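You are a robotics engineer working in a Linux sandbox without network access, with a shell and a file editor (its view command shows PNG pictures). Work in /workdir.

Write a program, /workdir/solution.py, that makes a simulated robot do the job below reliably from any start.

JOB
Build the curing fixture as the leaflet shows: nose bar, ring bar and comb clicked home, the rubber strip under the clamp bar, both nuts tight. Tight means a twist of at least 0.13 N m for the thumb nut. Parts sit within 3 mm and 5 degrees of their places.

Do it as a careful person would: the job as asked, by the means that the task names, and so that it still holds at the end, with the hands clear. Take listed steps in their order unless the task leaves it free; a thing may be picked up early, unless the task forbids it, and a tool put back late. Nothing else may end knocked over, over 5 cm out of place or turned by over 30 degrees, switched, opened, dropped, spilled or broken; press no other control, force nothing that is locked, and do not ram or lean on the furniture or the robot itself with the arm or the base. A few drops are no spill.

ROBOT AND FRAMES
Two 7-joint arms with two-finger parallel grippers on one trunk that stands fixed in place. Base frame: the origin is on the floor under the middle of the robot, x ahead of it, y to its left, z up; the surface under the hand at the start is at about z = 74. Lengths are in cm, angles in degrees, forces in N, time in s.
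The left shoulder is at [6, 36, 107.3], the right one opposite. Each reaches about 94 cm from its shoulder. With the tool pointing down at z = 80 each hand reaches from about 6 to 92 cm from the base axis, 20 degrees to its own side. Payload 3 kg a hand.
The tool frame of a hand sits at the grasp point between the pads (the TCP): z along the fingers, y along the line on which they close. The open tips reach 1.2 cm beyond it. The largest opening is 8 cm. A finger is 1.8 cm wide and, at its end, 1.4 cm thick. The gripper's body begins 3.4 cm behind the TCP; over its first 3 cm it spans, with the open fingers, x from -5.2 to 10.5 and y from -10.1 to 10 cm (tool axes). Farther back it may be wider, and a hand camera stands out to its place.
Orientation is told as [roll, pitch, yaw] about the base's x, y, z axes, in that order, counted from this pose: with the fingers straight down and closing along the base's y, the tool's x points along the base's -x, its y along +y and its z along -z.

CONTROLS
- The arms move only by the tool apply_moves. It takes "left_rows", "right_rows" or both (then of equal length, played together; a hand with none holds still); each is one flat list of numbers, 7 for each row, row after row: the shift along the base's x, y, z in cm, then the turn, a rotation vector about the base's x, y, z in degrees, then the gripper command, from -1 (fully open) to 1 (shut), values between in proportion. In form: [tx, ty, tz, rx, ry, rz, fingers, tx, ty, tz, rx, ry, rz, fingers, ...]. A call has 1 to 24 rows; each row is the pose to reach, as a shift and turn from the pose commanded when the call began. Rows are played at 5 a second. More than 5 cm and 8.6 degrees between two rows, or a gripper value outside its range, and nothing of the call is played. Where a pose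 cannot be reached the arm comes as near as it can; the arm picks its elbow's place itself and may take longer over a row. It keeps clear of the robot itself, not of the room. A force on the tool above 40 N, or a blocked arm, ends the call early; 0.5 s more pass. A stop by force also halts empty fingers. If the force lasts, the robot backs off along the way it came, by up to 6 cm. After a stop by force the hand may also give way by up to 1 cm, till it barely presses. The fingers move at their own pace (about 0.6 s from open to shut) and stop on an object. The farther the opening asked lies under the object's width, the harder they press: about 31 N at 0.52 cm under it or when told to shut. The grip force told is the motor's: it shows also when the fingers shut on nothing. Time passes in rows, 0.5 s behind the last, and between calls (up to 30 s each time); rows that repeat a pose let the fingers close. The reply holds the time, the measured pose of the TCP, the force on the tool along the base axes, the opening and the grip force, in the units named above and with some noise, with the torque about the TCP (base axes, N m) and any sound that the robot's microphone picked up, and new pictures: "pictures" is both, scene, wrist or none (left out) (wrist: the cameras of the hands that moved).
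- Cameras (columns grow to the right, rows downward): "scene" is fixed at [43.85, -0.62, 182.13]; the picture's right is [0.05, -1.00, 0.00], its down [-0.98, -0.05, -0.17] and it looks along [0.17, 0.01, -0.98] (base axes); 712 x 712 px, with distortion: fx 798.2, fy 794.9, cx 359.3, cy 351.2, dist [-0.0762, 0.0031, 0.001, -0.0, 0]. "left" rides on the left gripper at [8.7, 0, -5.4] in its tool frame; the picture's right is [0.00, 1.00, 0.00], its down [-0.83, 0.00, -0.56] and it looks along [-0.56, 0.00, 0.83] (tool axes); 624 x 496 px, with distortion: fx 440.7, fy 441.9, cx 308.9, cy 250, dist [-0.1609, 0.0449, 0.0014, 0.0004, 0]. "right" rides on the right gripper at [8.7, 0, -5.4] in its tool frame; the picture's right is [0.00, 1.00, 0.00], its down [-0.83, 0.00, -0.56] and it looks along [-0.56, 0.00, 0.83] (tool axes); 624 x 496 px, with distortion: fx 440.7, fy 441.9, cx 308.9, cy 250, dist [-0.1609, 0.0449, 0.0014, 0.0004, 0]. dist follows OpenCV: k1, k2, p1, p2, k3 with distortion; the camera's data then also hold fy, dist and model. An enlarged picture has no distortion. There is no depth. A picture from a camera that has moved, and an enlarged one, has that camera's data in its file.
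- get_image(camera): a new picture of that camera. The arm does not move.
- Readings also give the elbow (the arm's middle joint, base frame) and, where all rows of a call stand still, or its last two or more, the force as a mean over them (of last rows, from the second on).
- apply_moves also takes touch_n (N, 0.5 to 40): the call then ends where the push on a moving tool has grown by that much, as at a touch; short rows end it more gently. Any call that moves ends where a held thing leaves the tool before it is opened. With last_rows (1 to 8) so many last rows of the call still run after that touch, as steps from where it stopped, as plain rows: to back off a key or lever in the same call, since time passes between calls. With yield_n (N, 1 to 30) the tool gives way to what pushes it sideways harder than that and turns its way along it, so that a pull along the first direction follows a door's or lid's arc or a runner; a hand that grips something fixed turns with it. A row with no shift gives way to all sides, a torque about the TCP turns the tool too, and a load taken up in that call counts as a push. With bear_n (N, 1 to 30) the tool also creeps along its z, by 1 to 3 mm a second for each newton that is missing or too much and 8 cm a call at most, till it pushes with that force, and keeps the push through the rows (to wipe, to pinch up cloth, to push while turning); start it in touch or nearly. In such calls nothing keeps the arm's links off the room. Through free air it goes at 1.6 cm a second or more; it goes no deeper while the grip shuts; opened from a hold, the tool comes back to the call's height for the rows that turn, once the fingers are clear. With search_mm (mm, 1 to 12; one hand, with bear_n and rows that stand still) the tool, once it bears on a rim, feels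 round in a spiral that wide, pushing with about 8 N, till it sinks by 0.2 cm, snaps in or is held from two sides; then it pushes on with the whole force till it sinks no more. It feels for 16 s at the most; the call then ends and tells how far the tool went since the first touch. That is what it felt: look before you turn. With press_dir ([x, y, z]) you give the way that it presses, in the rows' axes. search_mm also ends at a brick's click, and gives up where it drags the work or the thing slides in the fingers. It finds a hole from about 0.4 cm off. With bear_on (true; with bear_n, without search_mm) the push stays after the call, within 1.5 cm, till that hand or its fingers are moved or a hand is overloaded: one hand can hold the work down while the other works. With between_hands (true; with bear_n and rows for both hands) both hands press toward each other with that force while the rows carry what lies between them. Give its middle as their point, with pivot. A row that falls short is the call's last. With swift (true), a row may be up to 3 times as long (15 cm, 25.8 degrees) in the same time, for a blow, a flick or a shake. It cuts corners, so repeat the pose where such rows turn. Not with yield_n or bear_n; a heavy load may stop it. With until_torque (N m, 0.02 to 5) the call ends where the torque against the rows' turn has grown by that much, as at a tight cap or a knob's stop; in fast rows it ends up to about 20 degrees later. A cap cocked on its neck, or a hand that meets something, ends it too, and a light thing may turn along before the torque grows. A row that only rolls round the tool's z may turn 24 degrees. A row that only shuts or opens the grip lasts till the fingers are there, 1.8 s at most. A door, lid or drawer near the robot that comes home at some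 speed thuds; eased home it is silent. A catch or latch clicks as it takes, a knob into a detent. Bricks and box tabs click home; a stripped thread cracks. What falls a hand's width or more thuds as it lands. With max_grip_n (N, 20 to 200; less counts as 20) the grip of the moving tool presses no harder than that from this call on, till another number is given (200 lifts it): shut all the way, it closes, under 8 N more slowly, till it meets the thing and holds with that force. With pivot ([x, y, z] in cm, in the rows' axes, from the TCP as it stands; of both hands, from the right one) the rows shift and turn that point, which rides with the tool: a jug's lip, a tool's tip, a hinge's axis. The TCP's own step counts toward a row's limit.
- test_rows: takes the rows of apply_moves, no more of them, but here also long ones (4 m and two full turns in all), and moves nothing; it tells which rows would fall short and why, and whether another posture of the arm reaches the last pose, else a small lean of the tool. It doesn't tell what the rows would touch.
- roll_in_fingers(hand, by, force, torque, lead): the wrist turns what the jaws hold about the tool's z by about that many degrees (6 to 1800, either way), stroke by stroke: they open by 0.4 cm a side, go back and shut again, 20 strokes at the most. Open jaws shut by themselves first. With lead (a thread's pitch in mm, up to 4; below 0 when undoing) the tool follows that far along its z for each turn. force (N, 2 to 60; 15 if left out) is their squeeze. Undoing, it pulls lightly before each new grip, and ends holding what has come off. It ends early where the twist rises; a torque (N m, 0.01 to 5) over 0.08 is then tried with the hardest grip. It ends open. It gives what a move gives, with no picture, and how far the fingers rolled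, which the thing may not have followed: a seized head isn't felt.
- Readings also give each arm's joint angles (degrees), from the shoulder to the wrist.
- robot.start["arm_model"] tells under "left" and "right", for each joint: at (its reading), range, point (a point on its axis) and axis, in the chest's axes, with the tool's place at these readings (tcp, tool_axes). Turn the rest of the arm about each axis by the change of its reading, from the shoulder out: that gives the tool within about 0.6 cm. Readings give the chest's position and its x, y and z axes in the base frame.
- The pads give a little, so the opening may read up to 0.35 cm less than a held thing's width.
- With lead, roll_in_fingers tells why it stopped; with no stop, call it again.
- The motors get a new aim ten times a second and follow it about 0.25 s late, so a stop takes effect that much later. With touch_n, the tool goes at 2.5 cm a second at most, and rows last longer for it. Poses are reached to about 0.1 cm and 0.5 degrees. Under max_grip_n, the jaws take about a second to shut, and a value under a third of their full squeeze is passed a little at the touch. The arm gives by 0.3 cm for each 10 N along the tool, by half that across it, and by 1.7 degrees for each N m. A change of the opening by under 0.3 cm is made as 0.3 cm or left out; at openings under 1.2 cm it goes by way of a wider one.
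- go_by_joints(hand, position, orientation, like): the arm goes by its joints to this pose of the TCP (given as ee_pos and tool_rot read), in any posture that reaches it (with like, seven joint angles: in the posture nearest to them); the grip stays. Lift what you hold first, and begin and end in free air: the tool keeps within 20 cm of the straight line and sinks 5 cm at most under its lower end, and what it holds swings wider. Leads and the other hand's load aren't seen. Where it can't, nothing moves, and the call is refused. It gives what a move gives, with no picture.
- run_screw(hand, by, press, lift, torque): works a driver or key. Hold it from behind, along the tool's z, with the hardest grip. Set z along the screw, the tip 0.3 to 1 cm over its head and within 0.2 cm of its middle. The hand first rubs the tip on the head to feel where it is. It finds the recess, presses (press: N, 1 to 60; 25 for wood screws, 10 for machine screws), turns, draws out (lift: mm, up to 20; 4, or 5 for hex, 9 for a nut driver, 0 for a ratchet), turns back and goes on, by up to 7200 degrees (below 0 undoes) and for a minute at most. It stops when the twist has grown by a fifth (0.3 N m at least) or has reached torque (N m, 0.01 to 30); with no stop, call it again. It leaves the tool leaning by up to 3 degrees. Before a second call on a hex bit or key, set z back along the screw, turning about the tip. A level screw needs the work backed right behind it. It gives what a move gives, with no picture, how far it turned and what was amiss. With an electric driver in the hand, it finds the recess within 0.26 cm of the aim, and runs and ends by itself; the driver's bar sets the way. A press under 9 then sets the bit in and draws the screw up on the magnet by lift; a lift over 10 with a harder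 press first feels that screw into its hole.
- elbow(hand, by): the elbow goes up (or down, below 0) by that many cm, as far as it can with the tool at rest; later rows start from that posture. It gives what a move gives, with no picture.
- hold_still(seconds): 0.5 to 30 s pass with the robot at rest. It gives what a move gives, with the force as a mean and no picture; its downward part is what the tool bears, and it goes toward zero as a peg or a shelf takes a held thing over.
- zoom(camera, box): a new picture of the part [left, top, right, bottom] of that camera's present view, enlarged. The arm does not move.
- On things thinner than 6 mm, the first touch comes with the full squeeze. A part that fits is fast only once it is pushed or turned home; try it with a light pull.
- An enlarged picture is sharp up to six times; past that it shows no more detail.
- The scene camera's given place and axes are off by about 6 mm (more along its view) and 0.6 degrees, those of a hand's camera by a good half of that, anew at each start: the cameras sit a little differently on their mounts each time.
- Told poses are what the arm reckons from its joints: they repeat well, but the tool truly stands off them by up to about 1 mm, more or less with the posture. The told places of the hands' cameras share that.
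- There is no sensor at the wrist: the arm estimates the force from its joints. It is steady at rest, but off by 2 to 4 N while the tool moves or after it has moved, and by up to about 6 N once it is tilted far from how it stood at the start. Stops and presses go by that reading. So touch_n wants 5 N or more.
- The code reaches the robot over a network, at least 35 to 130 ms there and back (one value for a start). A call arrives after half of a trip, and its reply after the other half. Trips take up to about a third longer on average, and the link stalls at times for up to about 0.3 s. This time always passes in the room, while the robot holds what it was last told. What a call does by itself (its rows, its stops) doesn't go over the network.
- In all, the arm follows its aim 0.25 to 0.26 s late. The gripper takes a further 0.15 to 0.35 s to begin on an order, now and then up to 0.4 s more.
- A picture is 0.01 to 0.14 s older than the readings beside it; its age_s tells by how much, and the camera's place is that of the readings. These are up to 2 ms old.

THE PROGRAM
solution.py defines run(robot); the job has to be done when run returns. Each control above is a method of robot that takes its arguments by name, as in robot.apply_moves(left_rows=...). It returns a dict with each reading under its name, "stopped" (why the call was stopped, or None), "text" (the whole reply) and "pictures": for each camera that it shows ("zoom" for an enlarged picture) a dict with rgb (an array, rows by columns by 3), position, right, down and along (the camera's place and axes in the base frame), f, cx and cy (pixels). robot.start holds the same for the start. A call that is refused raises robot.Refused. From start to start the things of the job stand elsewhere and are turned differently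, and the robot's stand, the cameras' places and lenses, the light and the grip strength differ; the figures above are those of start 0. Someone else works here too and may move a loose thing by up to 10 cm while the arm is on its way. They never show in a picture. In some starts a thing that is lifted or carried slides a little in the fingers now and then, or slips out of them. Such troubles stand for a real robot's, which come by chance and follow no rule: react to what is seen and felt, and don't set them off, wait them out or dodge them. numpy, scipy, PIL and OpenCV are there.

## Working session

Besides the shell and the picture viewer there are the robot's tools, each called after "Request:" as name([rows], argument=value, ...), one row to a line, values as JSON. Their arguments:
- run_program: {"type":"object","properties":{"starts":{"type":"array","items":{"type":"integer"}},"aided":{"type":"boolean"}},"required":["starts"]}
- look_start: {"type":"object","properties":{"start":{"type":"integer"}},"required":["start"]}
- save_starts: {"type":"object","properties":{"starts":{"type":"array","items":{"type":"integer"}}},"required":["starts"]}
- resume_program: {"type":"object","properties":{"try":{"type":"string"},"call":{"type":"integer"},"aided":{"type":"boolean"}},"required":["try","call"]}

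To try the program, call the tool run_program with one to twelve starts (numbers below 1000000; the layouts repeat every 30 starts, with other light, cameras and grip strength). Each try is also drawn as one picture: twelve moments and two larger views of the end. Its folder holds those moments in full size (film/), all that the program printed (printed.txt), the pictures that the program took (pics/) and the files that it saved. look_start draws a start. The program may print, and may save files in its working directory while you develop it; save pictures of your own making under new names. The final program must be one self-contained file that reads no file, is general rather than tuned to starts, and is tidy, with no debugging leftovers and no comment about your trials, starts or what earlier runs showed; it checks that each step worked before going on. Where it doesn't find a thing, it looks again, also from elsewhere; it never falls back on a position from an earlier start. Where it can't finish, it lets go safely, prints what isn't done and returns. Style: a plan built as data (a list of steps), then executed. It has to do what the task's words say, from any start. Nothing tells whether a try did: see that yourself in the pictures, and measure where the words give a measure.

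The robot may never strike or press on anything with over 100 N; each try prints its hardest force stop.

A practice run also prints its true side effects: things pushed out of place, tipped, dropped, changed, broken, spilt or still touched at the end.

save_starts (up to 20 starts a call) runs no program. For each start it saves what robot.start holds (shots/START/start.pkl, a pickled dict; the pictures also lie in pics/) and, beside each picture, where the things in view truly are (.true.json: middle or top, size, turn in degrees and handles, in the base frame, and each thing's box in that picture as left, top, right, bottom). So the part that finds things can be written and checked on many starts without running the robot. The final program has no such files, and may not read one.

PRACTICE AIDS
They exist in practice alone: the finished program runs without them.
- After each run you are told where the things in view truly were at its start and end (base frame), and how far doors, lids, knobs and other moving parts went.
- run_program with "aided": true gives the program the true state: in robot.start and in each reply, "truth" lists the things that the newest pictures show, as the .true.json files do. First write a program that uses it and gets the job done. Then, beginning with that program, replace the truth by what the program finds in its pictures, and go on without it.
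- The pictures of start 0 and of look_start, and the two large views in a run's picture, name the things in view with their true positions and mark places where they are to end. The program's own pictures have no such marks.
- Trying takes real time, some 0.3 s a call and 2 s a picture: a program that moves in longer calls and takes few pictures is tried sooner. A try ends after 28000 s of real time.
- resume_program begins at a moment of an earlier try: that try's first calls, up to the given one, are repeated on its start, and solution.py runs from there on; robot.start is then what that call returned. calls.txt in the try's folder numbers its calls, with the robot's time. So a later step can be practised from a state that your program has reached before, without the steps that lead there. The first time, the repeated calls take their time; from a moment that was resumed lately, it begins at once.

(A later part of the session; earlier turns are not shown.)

```bash
cd /workdir; cat src/e_arms.py src/f_place.py
```

```text
# ---------------------------------------------------------------- the arms

HANDS = ("left", "right")
SIDE = {"left": 1, "right": -1}
TIPS = 1.2              # the finger tips reach this far beyond the TCP
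HALF_FINGER = 0.9       # half a finger's width
UPPER_ARM, FOREARM = 32.7, 39.3
CAMERA = shift(8.7, 0, -5.4) @ turn(y=-34.25) @ turn(z=90)
HAND_POINTS = np.vstack([box_points((-2.5, -10.2, -10.8), (2.5, 10.2, -3.4), 1.0),
                         box_points((-5.2, -3.0, -8.0), (-2.5, 3.0, -4.4), 1.0),
                         box_points((2.5, -2.8, -8.2), (11.0, 2.8, -4.8), 1.0),
                         box_points((-6.0, -6.0, -33.0), (6.0, 6.0, -11.0), 3.0)])


def other(hand):
    return "left" if hand == "right" else "right"


def shoulder(hand):
    return np.array([6.0, 36.0 * SIDE[hand], 107.3])


def bearing(hand, point):
    """Direction from the shoulder to the point, seen from above."""
    x, y = (np.asarray(point)[:2] - shoulder(hand)[:2])
    return np.degrees(np.arctan2(y, x))


def easy_yaw(hand, point):
    """The tool's yaw there with the last joint in the middle of its range."""
    return bearing(hand, point) - 45 * SIDE[hand]


def swivel(hand, tool):
    """How far the last joint stands from the middle of its range."""
    _, _, z, w = Rotation.from_matrix((tool @ DOWN)[:3, :3]).as_quat()
    return wrap(np.degrees(2 * np.arctan2(z, w)) - easy_yaw(hand, tool[:3, 3]))


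def wrist(hand, tool):
    """The way from the shoulder to the wrist."""
    way = carry(tool, (0, 0, -20.7)) - shoulder(hand)
    return way - 8.8 * unit(way - (way @ tool[:3, 2]) * tool[:3, 2])


def stretch(hand, tool):
    return np.linalg.norm(wrist(hand, tool))


def wrist_bend(hand, tool):
    """By how much the tool points more steeply down than the forearm, with the elbow up."""
    way, span = wrist(hand, tool), stretch(hand, tool)
    cosine = np.clip((FOREARM ** 2 + span ** 2 - UPPER_ARM ** 2) / (2 * FOREARM * span), -1, 1)
    forearm = 78 + np.degrees(np.arcsin(way[2] / span) - np.arccos(cosine))
    return forearm - np.degrees(np.arctan2(unit(way[:2]) @ tool[:2, 2], -tool[2, 2]))


def comfortable(hand, tool):
    return stretch(hand, tool) < 70.3 and abs(swivel(hand, tool)) < 140 and wrist_bend(hand, tool) > -8


def leaning(lean):
    """The tool leaning toward its camera's side by this angle, with the tips' lowest edge at height 0."""
    return shift(z=HALF_FINGER * abs(np.sin(np.radians(lean)))) @ turn(y=-lean) @ DOWN @ shift(z=-TIPS)


def viewpoint(point, yaw, pitch, distance):
    """The tool's pose with its camera aimed at the point."""
    camera = turn(z=yaw) @ turn(y=pitch) @ DOWN @ CAMERA
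    camera[:3, 3] = np.array(point) - distance * camera[:3, 2]
    return camera @ inverse(CAMERA)


def between(a, b, step, angle):
    """Poses from a (left out) to b, no farther apart than `step` cm and `angle` degrees."""
    distance, swing = difference(a, b)
    count = max(1, int(np.ceil(max(distance / step, swing / angle))))
    vector = rotation_vector(inverse(a) @ b)
    return [shift(*(b - a)[:3, 3] * k / count) @ a @ turn(*vector * k / count) for k in range(1, count + 1)]


def sweep(hand, a, b):
    """Poses from a to b that turn the way round that the wrist can go."""
    yaws = [easy_yaw(hand, pose[:3, 3]) + swivel(hand, pose) for pose in (a, b)]
    tilts = [turn(z=-yaw) @ shift(*-pose[:3, 3]) @ pose for yaw, pose in zip(yaws, (a, b))]
    tilt = rotation_vector(inverse(tilts[0]) @ tilts[1])
    count = int(max(difference(a, b)[0] / 3.2, np.hypot(yaws[1] - yaws[0], np.linalg.norm(tilt)) / 6.5)) + 1
    return [shift(*(a + t * (b - a))[:3, 3]) @ turn(z=yaws[0] + t * (yaws[1] - yaws[0])) @ tilts[0] @ turn(*t * tilt)
            for t in np.linspace(0, 1, count + 1)]


def finger_solids(tool, opening):
    solids = []
    for s in (-1, 1):
        solids.append((tool @ shift(0, s * (opening / 2 + 0.68), 0.25), np.array([0.95, 0.7, 0.95])))
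        solids.append((tool @ shift(0, s * (opening / 2 + 1.4), -2.0), np.array([1.15, 1.15, 1.4])))
    return solids


def outline(opening, load=None):
    """Points all over a hand and its load, in the tool's frame."""
    solids = finger_solids(np.eye(4), opening) + ([(load.pose, load.size / 2)] if load else [])
    return np.vstack([HAND_POINTS] + [carry(pose, box_points(-half, half, 0.45)) for pose, half in solids])


def headroom(heights, points, tool):
    """How far the tool could sink before one of its points meets something."""
    placed = carry(tool, points)
    return np.min(placed[:, 2] - heights[cells(placed)])


class Arms:
    """The robot's controls, in terms of poses."""

    def __init__(self, robot):
        self.robot = robot
        self.reading = robot.start
        self.aim = {hand: self.pose(hand) for hand in HANDS}
        self.asked = dict.fromkeys(HANDS, 8.0)          # opening of the fingers
        self.mount = dict.fromkeys(HANDS, np.eye(4))    # correction of the told camera place
        self.load = dict.fromkeys(HANDS)                # a Thing, with its pose in the tool's frame
        self.dropped = []                               # Things, with the poses that they were last held at
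        self.latched = 0                                # clicks heard, less catches heard to let go

    def pose(self, hand):
        pose = shift(*self.reading[f"{hand}_ee_pos"])
        pose[:3, :3] = Rotation.from_euler("xyz", self.reading[f"{hand}_tool_rot"], degrees=True).as_matrix()
        return pose @ DOWN

    def opening(self, hand):
        return self.reading[f"{hand}_width"]

    def push(self, hand):
        """The upward force on the tool."""
        return self.reading[f"{hand}_force"][2]

    def torque(self, hand):
        """The torque on the tool about the vertical."""
        return self.reading[f"{hand}_wrist_torque"][2]

    def call(self, control, **arguments):
        reply = getattr(self.robot, control)(**arguments)
        if "left_ee_pos" in reply:
            self.reading = reply
        heard = str(reply.get("heard"))
        self.latched = max(0, self.latched + heard.count("snap") - heard.count("pop"))
        return reply

    def rows(self, hand, poses):
        start = self.aim[hand]
        fingers = np.clip(1 - self.asked[hand] / 4, -1, 1)
        return {f"{hand}_rows": [float(v) for pose in poses
                                 for v in (*(pose - start)[:3, 3], *rotation_vector(pose @ inverse(start)), fingers)]}

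    def reaches(self, hand, poses):
        picks = np.unique(np.linspace(0, len(poses) - 1, 24).round().astype(int))
        return "fall short" not in self.call("test_rows", **self.rows(hand, [poses[k] for k in picks]))["text"]

    def play(self, hand, poses, **options):
        """One call; afterwards the aim is where the arm was sent, or where it stopped."""
        reply = self.call("apply_moves", **self.rows(hand, poses), **options)
        distance, angle = difference(poses[-1], self.pose(hand))
        astray = reply["stopped"] or "bear_n" in options or distance > 0.25 or angle > 1.0
        self.aim[hand] = self.pose(hand) if astray else poses[-1]
        if self.load[hand] and self.opening(hand) < 0.4:
            self.dropped.append(self.unload(hand))
            raise Trouble(f"the {self.dropped[-1].kind.name} slipped out of the {hand} hand")
        if reply["stopped"] and not options:
            raise Trouble(f"the {hand} arm was stopped: {reply['stopped']}")
        return reply

    def move(self, hand, *targets, step=3.5, **options):
        """Straight from target to target; tells whether one of the options ended it early."""
        poses = [self.aim[hand]]
        for target in targets:
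            poses += between(poses[-1], target, step, 7.0)
        return any(self.play(hand, poses[k:k + 24], **options)["stopped"] for k in range(1, len(poses), 24))

    def rise(self, hand, height):
        self.move(hand, shift(z=height) @ self.aim[hand], step=2.0)

    def settle(self, hand, target):
        """Goes to the target and takes out what the arm's friction leaves over."""
        self.move(hand, target, step=1.0)
        for _ in range(2):
            distance, angle = difference(self.pose(hand), target)
            if distance < 0.05 and angle < 0.35:
                return
            self.aim[hand] = self.pose(hand)
            self.move(hand, target)
        if difference(self.pose(hand), target)[0] > 0.3:
            raise Trouble(f"the {hand} hand does not get to its place")

    def descend(self, hand, target):
        """Goes down to a target where nothing should be in the way."""
        if self.move(hand, target, step=0.5, touch_n=9):
            raise Trouble(f"the {hand} hand met something on its way down")

    def bear_down(self, hand, top, force):
        """Presses with the tool from this pose on, harder by degrees, up to this force or till something snaps in."""
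        latched = self.latched
        self.move(hand, shift(z=1.2) @ top, step=0.7)
        self.move(hand, shift(z=-0.015 * force) @ top, step=0.3)
        for _ in range(14):
            if self.latched > latched or self.push(hand) > force:
                break
            self.rise(hand, -0.12)

    def set_fingers(self, hand, opening):
        self.asked[hand] = opening
        self.play(hand, [self.aim[hand]] * 3)

    def grip(self, hand, width, under=0.4):
        self.set_fingers(hand, 0)
        if not max(0.5, width - under) < self.opening(hand) < width + under / 2:
            raise Trouble(f"the {hand} hand shut to {self.opening(hand)} cm on a part of {width:.1f} cm")

    def unload(self, hand):
        """What was held, with its pose in the base frame."""
        thing, self.load[hand] = self.load[hand], None
        thing.pose = self.pose(hand) @ thing.pose
        return thing

    def release(self, hand, play):
        thing = self.unload(hand)
        self.set_fingers(hand, self.opening(hand) + play)
        return thing

    def spin(self, hand, **arguments):
        """Rolls what lies between the fingers, then lifts the hand and turns the wrist back the way it came."""
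        before = self.reading[f"{hand}_joint angles"][6]
        reply = self.call("roll_in_fingers", hand=hand, **arguments)
        self.aim[hand], self.asked[hand] = self.pose(hand), self.opening(hand)
        self.rise(hand, 3)
        wound = SIDE[hand] * (self.reading[f"{hand}_joint angles"][6] - before)
        self.move(hand, *(self.aim[hand] @ turn(z=wound * share) for share in (0.5, 1)))
        return reply

    def lift_elbow(self, hand):
        """Brings an elbow that has drifted to the side back up over the arm."""
        for _ in range(2):
            tool = self.pose(hand)
            across = turn(z=bearing(hand, carry(tool, (0, 0, -20.7))))[:3, 1]
            if tool[2, 2] < -0.7 and abs(across @ (self.reading[f"{hand}_elbow"] - shoulder(hand))) > 6:
                self.call("elbow", hand=hand, by=20)

    def unwind(self, hand):
        """Takes out the twist that the first and third joint can build up against each other."""
        if abs(self.reading[f"{hand}_joint angles"][0]) > 30:
            self.call("go_by_joints", hand=hand, position=self.reading[f"{hand}_ee_pos"],
                      orientation=self.reading[f"{hand}_tool_rot"], like=[0, 0, 0, 125, 0, 55, 0])
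            self.aim[hand] = self.pose(hand)

    def free_hand(self, point):
        """The hand to look at a point with: the nearer one, unless it is full and the other will do."""
        hand = "left" if point[1] > 0 else "right"
        return other(hand) if self.load[hand] and abs(point[1]) < 16 and point[0] < 66 else hand

    def load_solids(self, hand):
        load = self.load[hand]
        return [(self.pose(hand) @ load.pose, load.size / 2 + 0.08)] if load else []

    def look(self, hand, points=None, past_load=False):
        """A picture from the hand's camera, enlarged round the points if there are any."""
        if points is None:
            picture = self.call("get_image", camera=hand)["pictures"][hand]
        else:
            whole = View(self.robot.start["pictures"][hand], self.mount[hand])
            whole.pose = self.pose(hand) @ CAMERA @ self.mount[hand]
            pixels = np.clip(whole.project(points), 0, whole.size)
            middle = (pixels.min(0) + pixels.max(0)) / 2
            half = np.maximum(np.ptp(pixels, axis=0) / 2, 55)
            box = np.clip([middle - half, middle + half], 0, whole.size).ravel()
            picture = self.call("zoom", camera=hand, box=[int(v) for v in box])["pictures"]["zoom"]
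        hiding = finger_solids(self.pose(hand), self.opening(hand)) + (self.load_solids(hand) if past_load else [])
        return View(picture, self.mount[hand], hiding)


# ---------------------------------------------------------------- getting about and looking

PARKED = {hand: shift(58, 37 * SIDE[hand], 104) @ DOWN for hand in HANDS}
LOOKOUTS = ((50, 22), (78, 30), (78, 8), (50, 0), (50, -24), (78, -34), (78, -10))
MORE_LOOKOUTS = ((64, -14), (66, -36), (52, -36), (48, -12), (48, 12), (52, 38), (66, 38), (64, 14))
CLEARANCE = 1.6         # of a travelling hand over what it passes
GOOD_FIT = 0.5          # share of a shape's edges that a picture has to show


class Workplace:
    """Moves the hands over the bench and keeps track of what lies on it."""

    def __init__(self, robot):
        self.arms = Arms(robot)
        self.bench = Bench()

    def route(self, hand, goal):
        """Poses from over the hand to over the goal that clear all things; round the leaflet if need be."""
        arms = self.arms
        heights = widened(self.bench.heights(), 1.8)
        points = outline(max(arms.asked[hand], arms.opening(hand)), arms.load[hand])
        ends = [arms.aim[hand], goal]
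        drawn_back = [shift(x=min(0, 54 - pose[0, 3])) @ pose for pose in ends]
        routes = []
        for detour, stops in ((0, ends), (3, [ends[0], *drawn_back, ends[1]])):
            poses = [pose for a, b in zip(stops, stops[1:]) for pose in sweep(hand, a, b)]
            floor = max(pose[2, 3] - headroom(heights, points, pose) for pose in poses) + CLEARANCE
            cost = max(floor, min(pose[2, 3] for pose in ends)) + detour
            routes.append((cost, [at_height(pose, max(pose[2, 3], floor)) for pose in poses]))
        return min(routes, key=lambda route: route[0])[1]

    def travel(self, hand, goal, alone=True):
        arms = self.arms
        if alone:
            self.park(other(hand))
        poses = self.route(hand, goal)
        for stage in (poses[:1], poses, [goal]):
            if len(stage) > 1 or difference(arms.aim[hand], stage[0])[0] > 0.05:
                arms.move(hand, *stage)
        arms.lift_elbow(hand)
        distance, angle = difference(arms.pose(hand), goal)
        if distance > 1.0 or angle > 4:
            raise Trouble(f"the {hand} hand does not get where it was sent")

    def park(self, hand):
        if difference(self.arms.aim[hand], PARKED[hand])[0] > 1.5:
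            self.travel(hand, PARKED[hand], alone=False)
            self.arms.unwind(hand)

    def look_over(self, x, y):
        """Studies the bench round this point from high up."""
        x, y = np.clip(x, 48, 80), np.clip(y, -36, 38)
        arms, hand = self.arms, self.arms.free_hand((x, y))
        if not arms.load[hand]:
            arms.asked[hand] = 8.0
        self.travel(hand, viewpoint((x, y, BENCH), 0, np.interp(x, (50, 78), (20, 5)), 44))
        self.bench.study(arms.look(hand, past_load=True), hand, lambda points: arms.look(hand, points, past_load=True))

    def trace(self, kind, x, y):
        """Looks at the things round this point from three sides, for a part that lies on or against others."""
        arms, plate, point = self.arms, self.plate(), np.array([x, y, BENCH + 2])
        heights, points = widened(self.bench.heights(), 1.8), outline(8.0)
        posts = {hand: [tool for swing in range(-120, 121, 20)
                        if comfortable(hand, tool := viewpoint(point, easy_yaw(hand, point) + swing, 0, 27))
                        and headroom(heights, points, tool) > CLEARANCE] for hand in HANDS}
        hand = max(HANDS, key=lambda hand: len(posts[hand]) + SIDE[hand] * y / 10)
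        if len(posts[hand]) < 3:
            return
        views, arms.asked[hand] = [], 8.0
        for k in (0, len(posts[hand]) // 2, -1):
            self.travel(hand, posts[hand][k])
            views.append(arms.look(hand, corners(shift(*point), np.array([11, 11, 2]))))
        plate.pose = fit_pose(views, plate.shape, plate.pose, [0.2, 0.2, 0, 0, 0, 1], reaches=(0.25, 0.15, 0.08))
        self.bench.trace(views, kind, x, y)

    def survey(self):
        for place in LOOKOUTS:
            self.look_over(*place)
        for kind in KINDS:
            self.locate(kind)

    def searches(self, kind):
        """The ways to look for a thing, each (action, arguments): first where it was last, then all over."""
        last = [thing.pose[:2, 3] for thing in self.bench.of_kind(kind) if not thing.sure]
        yield from ((self.look_over, place) for place in last)
        if last and kind is not PLATE:
            yield from ((self.trace, (kind, *place)) for place in last + [self.plate().pose[:2, 3]])
        yield from ((self.look_over, place) for place in MORE_LOOKOUTS + LOOKOUTS)
        if kind is not PLATE:
            yield from ((self.trace, (kind, *thing.pose[:2, 3])) for thing in self.bench.things()[::-1])

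    def locate(self, kind):
        """All loose things of this kind."""
        bench, searches = self.bench, self.searches(kind)
        count = kind.count - sum(seat.kind is kind for seat in bench.mounted)
        while len(found := [thing for thing in bench.of_kind(kind) if thing.sure]) < count:
            action, arguments = next(searches, (None, ()))
            if not action:
                raise Trouble(f"the {kind.name} is nowhere to be seen")
            action(*arguments)
        bench.parts = [part for part in bench.parts if part.sure or part.kind is not kind]
        return found

    def plate(self):
        return self.locate(PLATE)[0]

    def sight(self, view, thing, span, blockers=()):
        """Corrects the pose of a thing on the bench from a close view."""
        pose, thing.score = fit_resting(view, thing, span, blockers)
        thing.sure = thing.score > GOOD_FIT
        if not thing.sure:
            raise Trouble(f"the {thing.kind.name} is not where it was")
        thing.pose = pose

    def sight_plate(self, hand, view):
        """The plate's exact pose in a close view."""
        plate, blockers = self.bench.plate, self.arms.load_solids(hand)
        self.sight(view, plate, 0.75, blockers)
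        for seat in plate.mounted:
            blockers += seat.kind.shape.placed_solids(plate.pose @ seat.pose(seat.foot), 0.04)
        exact = fit_pose([view], PLATE.shape, plate.pose, [1, 1, 0.05, 0.1, 0.1, 3], blockers, (0.12, 0.08, 0.05))
        plate.pose = level(exact, plate.resting_height)
        return exact

    def calibrate(self, hand):
        """Finds how the hand's camera truly sits, from views of the plate from all round."""
        arms, plate = self.arms, self.plate()
        views, seen = [], []
        for swing, pitch, aside in ((85, 0, 0), (0, 20, 7), (0, 20, -7), (-85, 0, 0)):
            middle = plate.pose[:3, 3]
            posts = [viewpoint(middle, easy_yaw(hand, middle) + swing * share, pitch, 23) @ shift(y=aside)
                     for share in (1, 0.75, 0.5, 0.25)]
            self.travel(hand, next((post for post in posts if comfortable(hand, post)), posts[-1]))
            view = arms.look(hand, corners(plate.pose, plate.size / 2 + 1.5))
            pose = fit_plate(view, plate, 2.1)
            plate.sure = support([view], plate.shape, pose) > GOOD_FIT
            if not plate.sure:
                raise Trouble("the plate is not where it was")
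            views.append(view)
            seen.append(inverse(view.told) @ pose)
        plate.pose, arms.mount[hand] = fit_mount(views, seen, plate)
```

```bash
cd /workdir; cat src/g_handle.py
```

```text
# ---------------------------------------------------------------- handling loose things

WORK_SITE = np.array([49.0, 0.0])   # where both hands work at ease
LOOK_HEIGHT = 8.5                   # of the hand over its grip, for a close look
LEANS = (0, 15, -15, 24, -28, -38, -46)     # of the tool, toward its camera
FINGER_ROOM = 1.4                   # by which the fingers open wider than a thing
PUSH_GAP = 0.55                     # between the fingers and a thing, before a push
PAD_POINTS = box_points((-0.8, 0, -0.7), (0.8, 0, 1.1), 0.2)


def grip_pose(thing, yaw=0, lean=0):
    """The tool's pose in the frame of the thing that it takes; deep where that grip is not the one to build with."""
    deep = thing.kind is not PLATE and (lean or thing.roll or thing.fallen)
    height = (0.25 if deep else thing.kind.grip_height) - thing.size[2] / 2
    return shift(0, POCKET_Y * (thing.kind is PLATE), height) @ turn(z=yaw) @ shift(x=lean / 60) @ leaning(lean)


def set_down_lean(thing, pose):
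    """The lean of the tool that best levels a thing held at this pose, or stands a nut up; and the tilt that is left."""
    up = (pose @ turn(x=thing.roll * (thing.kind is NUT)))[:3, 2]
    lean = np.clip(np.degrees(np.arctan2(-up[0], -up[2])), min(LEANS), max(LEANS))
    return lean, np.degrees(np.arccos(np.clip(leaning(lean)[2, :3] @ up, -1, 1)))


def bites(thing, tool):
    """Whether enough of a pad lies against the thing's side; a nut's side touches it along a line."""
    points = carry(inverse(thing.pose @ turn(x=thing.roll)) @ tool, PAD_POINTS)
    if thing.kind is NUT:
        return np.sum((np.hypot(*points.T[:2]) < 0.15) & (np.abs(points[:, 2] - 0.2) < 0.45)) >= 3
    return np.sum(np.all(np.abs(points) < np.divide(thing.kind.size, 2), axis=1)) >= 6


def grips(thing):
    """The ways to take a thing, each (cost, pose of the tool).

    A nut that is not upright is taken with a steep lean, so that leaning the other way tips it up by a quarter turn.
    """
    yaws, places = (0, 180), [0]
    if thing.kind is NUT:
        yaws = range(0, 360, 20) if thing.round and thing.pose[2, 2] > 0.98 else (90, 270)
    elif thing.kind is not PLATE:
        ends = [thing.size[0] / 2 + beyond for beyond in (-0.3, 0.45) if thing.fallen]
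        places += [side * along for along in (1.5, 2.8, 3.6, *ends) for side in (-1, 1)]
    raises = [0] if thing.kind is PLATE else np.arange(0, thing.size[2], 0.25)
    for yaw, along, lean, higher in itertools.product(yaws, places, LEANS, raises):
        spot = thing.pose @ shift(along)
        tool = level(spot, spot[2, 3] + higher) @ grip_pose(thing, yaw, lean)
        if bites(thing, tool):
            tilt = set_down_lean(thing, inverse(tool) @ thing.pose)[1] if thing.kind is NUT else 0
            yield 10 * bool(along or lean) + abs(along) + abs(lean + 13) / 6 + 8 * higher + tilt, tool


def pushes(thing, side, along):
    """The ways to set the shut fingers behind a thing, to push it toward this side of its own; each (cost, tool)."""
    middle = thing.pose @ shift(along)
    start = level(middle, max(middle[2, 3] - (0.5 if thing.kind is PLATE else 0.25), BENCH + 0.2)) @ turn(z=side)
    asides, raises = ((0, -0.9, 0.9), np.arange(0, thing.size[2] / 2, 0.3)) if thing.fallen else ([0], [0])
    fingers, solids = outline(0.0)[len(HAND_POINTS):], thing.shape.placed_solids(thing.pose)
    for yaw, lean, aside, higher in itertools.product(range(0, 360, 45 if thing.fallen else 15), LEANS, asides, raises):
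        tool = start @ shift(-20, aside, higher) @ turn(z=yaw) @ leaning(lean)
        gap = first_hits(carry(tool, fingers), start[:3, 0], solids).min()
        if gap < 20:
            cost = abs(wrap(yaw, 90)) / 12 + abs(lean) / 8 + 3 * abs(aside) + 4 * higher
            yield cost, shift(*(gap - PUSH_GAP) * start[:3, 0]) @ tool


def shoved(thing, along, way):
    """Where a thing ends that is pushed this way; pushed off its middle, it swings about a point on the other side."""
    if not along:
        return shift(*way) @ thing.pose
    pivot = thing.pose @ shift(-thing.size[0] ** 2 / 12 / along)
    x, y, _ = carry(inverse(pivot), carry(thing.pose, (along, 0, 0)) + way)
    return pivot @ turn(z=np.degrees(np.arctan(y / x))) @ inverse(pivot) @ thing.pose


def strain(hand, tool):
    return abs(swivel(hand, tool)) / 60 + max(0, stretch(hand, tool) - 55) / 5 + max(0, 15 - wrist_bend(hand, tool)) / 8


def crowding(hand, tool, wall):
    """How near a pose brings the arm to a wall on the right: by its wrist, or by a lean that swings its elbow out."""
    return 5 * max(0, wall + 16 - carry(tool, (0, 0, -20.7))[1]) + 6 * max(0, tool[1, 2]) * (hand == "right")


@dataclass
class Push:
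    thing: Thing
    way: np.ndarray
    end: np.ndarray     # the pose that the thing should have afterwards
    hand: str
    tool: np.ndarray


class Obstacles:
    """What a hand has to keep clear of: the surroundings, and these things with a margin round them."""

    def __init__(self, surroundings, things, margin):
        pieces = [piece for thing in things for piece in thing.pieces()]
        self.surroundings = surroundings
        self.frames = np.reshape([inverse(pose) for _, pose, _ in pieces], (-1, 4, 4))
        self.halves = np.reshape([half + (margin, margin, 0.1) for _, _, half in pieces], (-1, 1, 3))

    def clear(self, points, tool):
        """Whether no point of the hand lies in or under anything."""
        if headroom(self.surroundings, points, tool) < 0.1:
            return False
        frames, low = self.frames @ tool, points[carry(tool, points)[:, 2] < BENCH + 9]
        local = low @ frames[:, :3, :3].transpose(0, 2, 1) + frames[:, None, :3, 3]
        local[..., :2] = np.abs(local[..., :2])
        return not np.all(local < self.halves, axis=2).any()

    def admit(self, points, tool):
        """Whether the hand can come down to this pose."""
        return all(self.clear(points, tool @ shift(z=-back)) for back in (0, 1, 3, LOOK_HEIGHT))


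def fit_across(view, load, pose, reaches):
    """The pose of a held thing, corrected at its height only."""
    return fit_pose([view], load.shape, pose, [0.5, 0.1, 0, 0, 0, not load.round], reaches=reaches)


def fit_freely(view, load, pose):
    return fit_pose([view], load.shape, pose, [0.3, 0.03, 0.3, 0.5, 2, 0.3 * (not load.round)], reaches=(0.08, 0.05, 0.05))


def fit_held(view, load, expected):
    """The pose of a thing that has just been taken, the pose that it seems to have in the view, and how well that fits."""
    fits = []
    for along in (0, 0.25, -0.25):      # teeth and stripes let a fit catch beside the true place
        pose = fit_across(view, load, expected @ shift(along), (0.25, 0.15, 0.08, 0.05))
        seen = fit_freely(view, load, pose)
        fits.append((pose, seen, support([view], load.shape, seen) - abs(along) / 5))
    return max(fits, key=lambda fit: fit[2])


def held_squarely(load):
    return load.sure and abs(load.pose[0, 3]) < 0.7 and load.pose[2, 2] < -0.9985


class Handler(Workplace):
    """Picks things up, turns them over and puts them down."""

    def __init__(self, robot):
        super().__init__(robot)
        self.site = shift(*WORK_SITE)   # where the plate is to stand
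        self.failed = []                # poses of the tool at which a grip or a push came to nothing

    def holder(self):
        return next((hand for hand in HANDS if self.arms.load[hand]), None)

    def effort(self, hand, tool):
        """What speaks against a pose of the tool: the arm's strain, and earlier failures there."""
        return strain(hand, tool) + 6 * sum(np.abs(tool - pose).max() < 0.3 for pose in self.failed)

    def cheapest(self, options, fits, hands=HANDS):
        """Of the options, each (cost, tool), the cheapest that fits and is within reach, as (hand, tool)."""
        least, choice, wall = np.inf, None, self.bench.right_end()
        for cost, tool in sorted(options, key=lambda option: option[0]):
            if cost < least and fits(tool):
                for hand in hands:
                    total = cost + self.effort(hand, tool) + crowding(hand, tool, wall)
                    if total < least and comfortable(hand, tool):
                        least, choice = total, (hand, tool)
        return choice

    def choose_grip(self, thing, others):
        """The hand, the tool's pose and the opening to take a thing with; a tight fit only where no other will do."""
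        surroundings, options = self.bench.surroundings(), list(grips(thing))
        for margin, play in ((0.55, FINGER_ROOM), (0.15, 0.8), (0.05, 0.4))[:2 + thing.fallen]:
            obstacles = Obstacles(surroundings, others, margin)
            points = np.vstack([outline(thing.width + play), outline(thing.width)[len(HAND_POINTS):]])
            if choice := self.cheapest(options, lambda tool: obstacles.admit(points, tool)):
                return *choice, thing.width + play
        return None

    def approach(self, thing, hand, tool, opening):
        """Has a close look at the thing and goes down to the tool's pose beside it; gives that in the thing's frame."""
        arms = self.arms
        if thing.round and not thing.fallen:
            thing.pose = shift(*thing.pose[:3, 3]) @ turn(z=heading(tool @ DOWN))
        grip = inverse(thing.pose) @ tool
        arms.asked[hand] = 8.0
        self.travel(hand, tool @ shift(z=-LOOK_HEIGHT))
        if not thing.fallen:
            view = arms.look(hand, corners(thing.pose, thing.size / 2 + 1.6))
            self.sight(view, thing, 1.2)
            rival = thing.kind in (COMB, NUT) and identify(view, list(postures(thing.kind, thing.pose)))
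            if rival and rival.score > thing.score and (rival.roll != thing.roll or difference(rival.pose, thing.pose)[1] > 20):
                self.bench.note(rival)
                raise Trouble(f"the {thing.kind.name} lies otherwise than it seemed from afar")
        thing.sure = False
        arms.asked[hand] = opening
        arms.move(hand, thing.pose @ grip @ shift(z=-3), step=1.5)
        arms.descend(hand, thing.pose @ grip)
        arms.settle(hand, thing.pose @ grip)
        return grip

    def pick(self, *things):
        """Lifts the first of the things that the fingers get at, or else makes room at the first; fallen parts go before."""
        things = self.bench.fallen_parts() or things
        for thing in things:
            if choice := self.choose_grip(thing, self.bench.others(thing)):
                hand, tool, _ = choice
                self.failed.append(tool)
                self.take(hand, thing, self.approach(thing, *choice))
                self.failed.pop()
                self.bench.remove(thing)
                return self.arms.rise(hand, 2.5)
        self.make_room(things[0])

    def take(self, hand, thing, grip):
        """Shuts the fingers, which centre the thing, and notes how it sits between them."""
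        arms = self.arms
        if thing.fallen:
            arms.grip(hand, max(thing.size[1:]), under=1.4)
        else:
            arms.grip(hand, thing.width)
        tool = arms.pose(hand)
        pose = at_height(tool @ inverse(grip), thing.pose[2, 3])
        load = arms.load[hand] = Thing(thing.kind, inverse(tool) @ pose, thing.roll, mounted=thing.mounted, sure=False)
        if thing.fallen or (thing.kind is NUT and thing.roll):
            return
        view = arms.look(hand)
        pose, seen, score = fit_held(view, load, pose)
        load.pose, load.in_view = inverse(tool) @ pose, (inverse(view.pose) @ pose, inverse(view.pose) @ seen)
        load.sure = score > GOOD_FIT
        if load.kind.striped and load.roll % 180 == 0:
            load.roll = 0 if shows_stripes(view, load.size, seen) else 180

    def sight_load(self, hand, view):
        """Corrects the pose of the load from a view; raises where it has slid too far in the fingers."""
        load, tool = self.arms.load[hand], self.arms.pose(hand)
        pose, first_seen = (view.pose @ pose for pose in load.in_view)
        sunk = search_pose([view], load.shape, first_seen @ shift(z=-0.4), grid(z=(0.4, 0.03)), 0.03)
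        fits = [fit_freely(view, load, start) for start in (first_seen, sunk)]
        stayed, slid = (support([view], load.shape, fit) for fit in fits)
        seen = fits[int(slid > stayed + 0.05)]
        if np.any(np.abs(offset(first_seen, seen)[::2]) > (0.1, 0.15, 1.5)):
            pose = seen @ inverse(first_seen) @ pose
        load.pose = inverse(tool) @ fit_across(view, load, pose, (0.08, 0.05))
        load.sure = max(stayed, slid) > GOOD_FIT
        if not held_squarely(load):
            raise Trouble(f"the {load.kind.name} has slid in the fingers")

    def free_spot(self, hand, keep_free):
        """A pose of the tool that sets its load down flat in the open, where either hand can take it again."""
        arms = self.arms
        load = arms.load[hand]
        room, from_tall = (field[::8, ::8] for field in self.bench.room(self.bench.things()))
        spots = GROUND[::8, ::8, :2]
        from_plate = np.linalg.norm(spots - keep_free, axis=2)
        cost = (np.linalg.norm(spots - arms.aim[hand][:2, 3], axis=2) / 10 + np.linalg.norm(spots - WORK_SITE, axis=2) / 5
                + 2 * np.maximum(0, 18 - from_plate) + np.maximum(0, 16 - from_tall) + 3 * np.maximum(0, 7 - room))
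        cost[(room < load.size[0] / 2 + 0.8) | (from_plate < 15)] = np.inf
        leant = leaning(set_down_lean(load, load.pose)[0])
        opening = arms.opening(hand) + FINGER_ROOM
        points, obstacles = outline(opening, load), Obstacles(self.bench.surroundings(), self.bench.things(), 0.55)
        lowest = min(carry(leant, points)[:, 2].min(), -0.3)
        leant = shift(*-(leant @ load.pose)[:2, 3], BENCH - lowest) @ leant
        best = [index for index in zip(*np.unravel_index(np.argsort(cost, axis=None)[:40], cost.shape)) if cost[index] < np.inf]
        options = [(cost[index], shift(*spots[index]) @ turn(z=yaw) @ leant) for index in best for yaw in range(0, 360, 30)]
        choice = self.cheapest(options, lambda tool: obstacles.admit(points, shift(z=0.2) @ tool), [hand])
        if not choice:
            raise Trouble(f"there is no free spot for the {load.kind.name}")
        return choice[1]

    def put_down(self, hand, tool):
        """Lowers the load toward this pose of the tool till it touches the bench, and lets go."""
        arms = self.arms
        self.travel(hand, shift(z=2.5) @ tool)
        arms.move(hand, shift(z=-0.15) @ tool, step=0.3, touch_n=8)
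        thing = arms.release(hand, FINGER_ROOM)
        thing.pose, thing.sure = level(thing.pose, thing.resting_height), thing.sure and thing.pose[2, 2] > 0.99
        self.bench.note(thing)
        arms.rise(hand, 4)

    def put_aside(self, hand, keep_free=None):
        keep_free = self.plate().pose[:2, 3] if keep_free is None else keep_free
        self.put_down(hand, self.free_spot(hand, keep_free))

    def open_pushes(self, pushed):
        """The pushes on a thing that run into nothing, best first."""
        bench, points, margin = self.bench, outline(0.0), 0.05 if pushed.fallen else 0.35
        surroundings, others = bench.surroundings(), bench.others(pushed)
        around, at_start = Obstacles(surroundings, others, margin), Obstacles(surroundings, bench.things(), margin)
        foot = BENCH + 2 if pushed.kind is PLATE else corners(pushed.pose, pushed.size / 2)[:, 2].min()
        blocked = bench.unsafe() | (stacked(surroundings, others, margin - 0.05) > foot + 0.3)
        places = [(side, 0) for side in range(0, 360, 30 if pushed.kind is NUT else 90)]
        if pushed.kind not in (NUT, PLATE):
            places += itertools.product((90, 270), (-2.8, 2.8))
        options = []
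        for side, along in places:
            starts = [start for start in pushes(pushed, side, along) if at_start.admit(points, start[1])]
            slants = (0,) if pushed.kind is NUT or along else (0, -25, 25)
            lengths = (2, 3.5) if along else (1, 2, 4, 7, 10) if pushed.fallen else (3, 6, 10)
            for slant, length in itertools.product(slants, lengths):
                way = length * turn(z=heading(pushed.pose) + side + slant)[:3, 0]
                cost = (3 * (side % 180 == 0 and pushed.kind is not NUT) + abs(slant) / 10 + abs(length - 6) / 2
                        + apart(shoved(pushed, along, way), shift(*WORK_SITE)) / 4)
                options.append((cost, along, way, starts))
        for _, along, way, starts in sorted(options, key=lambda option: option[0]):
            path = [way * share for share in np.linspace(0, 1.1, 8)]
            overlaps = [np.sum(blocked & footprint(shoved(pushed, along, step), pushed.size / 2)) for step in path]
            if max(overlaps) < overlaps[0] + 5 and (choice := self.cheapest(
                    starts, lambda tool: all(around.clear(points, shift(*step) @ tool) for step in path))):
                yield Push(pushed, way, shoved(pushed, along, way), *choice)

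    def choose_push(self, thing):
        """A push on the thing or a neighbour after which it can be gripped, or else one that brings it nearer."""
        near = sorted(self.bench.things(), key=lambda each: apart(each.pose, thing.pose))
        site, nearer = shift(*WORK_SITE), []
        on_plate = thing.pose[2, 3] > BENCH + PLATE_HEIGHT
        for pushed in [thing] if on_plate else [each for each in near if apart(each.pose, thing.pose) < 14]:
            for push in self.open_pushes(pushed):
                moved = replace(pushed, pose=push.end)
                others = [moved if each is pushed else each for each in self.bench.others(thing)]
                if self.choose_grip(moved if pushed is thing else thing, others):
                    return push
                if on_plate or (pushed.kind is not PLATE and apart(push.end, site) < apart(pushed.pose, site) - 0.3):
                    nearer.append(push)
        if not nearer:
            raise Trouble(f"the fingers do not get at the {thing.kind.name}")
        return nearer[0]

    def make_room(self, thing):
        """Pushes a thing that cannot be gripped where it lies, or its neighbour, into the open with the finger tips."""
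        arms = self.arms
        try:
            push = self.choose_push(thing)
            hand, gap = push.hand, PUSH_GAP * unit(push.way)
            self.failed.append(push.tool)
            self.approach(push.thing, hand, push.tool, 0.0)
            arms.move(hand, shift(*push.way + gap) @ arms.aim[hand], step=0.5, touch_n=12)
            push.thing.pose = push.end
            arms.move(hand, shift(*-gap) @ arms.aim[hand])
            arms.rise(hand, 5)
        finally:
            thing.sure = False

    def searches(self, kind):
        """When all looking has failed, the plate is pushed aside: the part may have slid under it."""
        yield from super().searches(kind)
        if kind is not PLATE:
            place = self.plate().pose[:2, 3]
            yield self.make_room, [Thing(kind, shift(*place, BENCH + kind.size[2] / 2), fallen=True)]
            yield self.look_over, place
            yield self.trace, (kind, *place)

    def roll_over(self, hand):
        """Turns the load a quarter about its length: the other hand takes its end, rolls, and gives it back."""
        arms, helper, side = self.arms, other(hand), SIDE[hand]
        load = arms.load[hand]
        self.travel(hand, shift(47, self.plate().pose[1, 3] + 20 * side, 92.5) @ turn(z=-90 * side) @ DOWN)
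        self.sight_load(hand, arms.look(hand))
        middle = carry(arms.pose(hand), load.pose[:3, 3])
        end = shift(*middle) @ shift(y=-side * (load.size[0] / 2 - 0.4)) @ turn(x=90 * side) @ DOWN
        arms.asked[helper] = load.size[2] + 1.9
        elbow_in = shift(56, -26 * side, 92) @ DOWN     # by way of this pose the helper's elbow does not swing out
        self.travel(helper, elbow_in, alone=False)
        self.travel(helper, end @ shift(z=-8), alone=False)
        try:
            arms.move(helper, end @ shift(z=-3))
            arms.descend(helper, end)
            arms.settle(helper, end)
            arms.grip(helper, load.size[2])
            part = arms.release(hand, 2.3)
            quarter = 90 if part.roll < 0 else -90
            rolled = end @ turn(z=quarter * np.sign(part.pose[:3, 0] @ end[:3, 2]))
            part.roll = int(wrap(part.roll + quarter))
            arms.load[helper] = Thing(part.kind, inverse(rolled) @ part.pose, part.roll, sure=False)
            arms.move(helper, rolled)
            view = arms.look(hand)
            hiding = finger_solids(arms.pose(helper), arms.opening(helper))
            part.pose = fit_pose([view], part.shape, part.pose, [0.2, 0.2, 0.2, 1, 1, 1], hiding)
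            part.pose = level(part.pose, part.pose[2, 3])
            grip = grip_pose(part, 0 if part.pose[:3, 0] @ arms.aim[hand][:3, 0] < 0 else 180)
            arms.settle(hand, part.pose @ grip)
            self.take(hand, part, grip)
            arms.load[helper] = None
        finally:
            if not arms.load[helper]:
                arms.set_fingers(helper, 3.5)
            arms.move(helper, arms.aim[helper] @ shift(z=-9), end @ shift(z=-9))
            self.travel(helper, elbow_in, alone=False)

    def fetch(self, kind):
        """Ends with one hand holding a part of this kind upright by its middle, and tells which."""
        for _ in range(12):
            hand = self.holder()
            load = hand and self.arms.load[hand]
            if not load:
                self.pick(*self.locate(kind))
            elif load.kind is not kind or not held_squarely(load):
                self.put_aside(hand)
            elif load.roll:
                self.roll_over(hand)
            else:
                return hand
        raise Trouble(f"the {kind.name} cannot be got into a good grip")

    def choose_site(self):
        """Where the plate should stand, and the parts that lie in its way there."""
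        plate, parts = self.bench.plate, self.bench.parts
        room, from_tall = self.bench.room([])
        spots = GROUND[..., :2]
        farther = np.max([np.linalg.norm(spots - shoulder(hand)[:2], axis=2) for hand in HANDS], axis=0)
        outside = np.maximum(0, np.abs(spots - (51, 0)) - (5, 9)).sum(2) + np.maximum(0, farther - 62)
        cost = (np.linalg.norm(spots - WORK_SITE, axis=2) / 4 + 5 * outside
                + 3 * np.maximum(0, 19 - from_tall) + 10 * np.maximum(0, 9.5 - room))
        body = np.ones(np.int32(plate.size[:2] / CELL) | 1, np.uint8)
        gaps = [distance_to(cv2.dilate(footprint(part.pose, part.size / 2).astype(np.uint8), body) > 0) for part in parts]
        for gap in gaps:
            cost += 6 * (gap < 3) + np.maximum(0, 7 - gap) / 3
        best = np.unravel_index(cost.argmin(), cost.shape)
        site = shift(*spots[best], plate.resting_height)
        return site, [part for part, gap in zip(parts, gaps) if gap[best] < 3]

    def place_plate(self):
        """Stands the plate square before the robot, where both hands get at it from all sides."""
        for _ in range(16):
            hand = self.holder()
            load = hand and self.arms.load[hand]
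            if not load:
                for kind in KINDS:
                    self.locate(kind)
                plate = self.plate()
                self.site, in_the_way = self.choose_site()
                placed = apart(plate.pose, self.site) < 3 and abs(wrap(heading(plate.pose), 180)) < 20
                if placed and not self.bench.fallen_parts():
                    return
                self.pick(*in_the_way or [plate])
            elif load.kind is PLATE:
                tools = [self.site @ turn(z=yaw) @ inverse(load.pose) for yaw in (0, 180)]
                self.put_down(hand, min(tools, key=lambda tool: strain(hand, tool)))
            else:
                self.put_aside(hand, self.site[:2, 3])
        raise Trouble("the plate cannot be brought to a free place")
```

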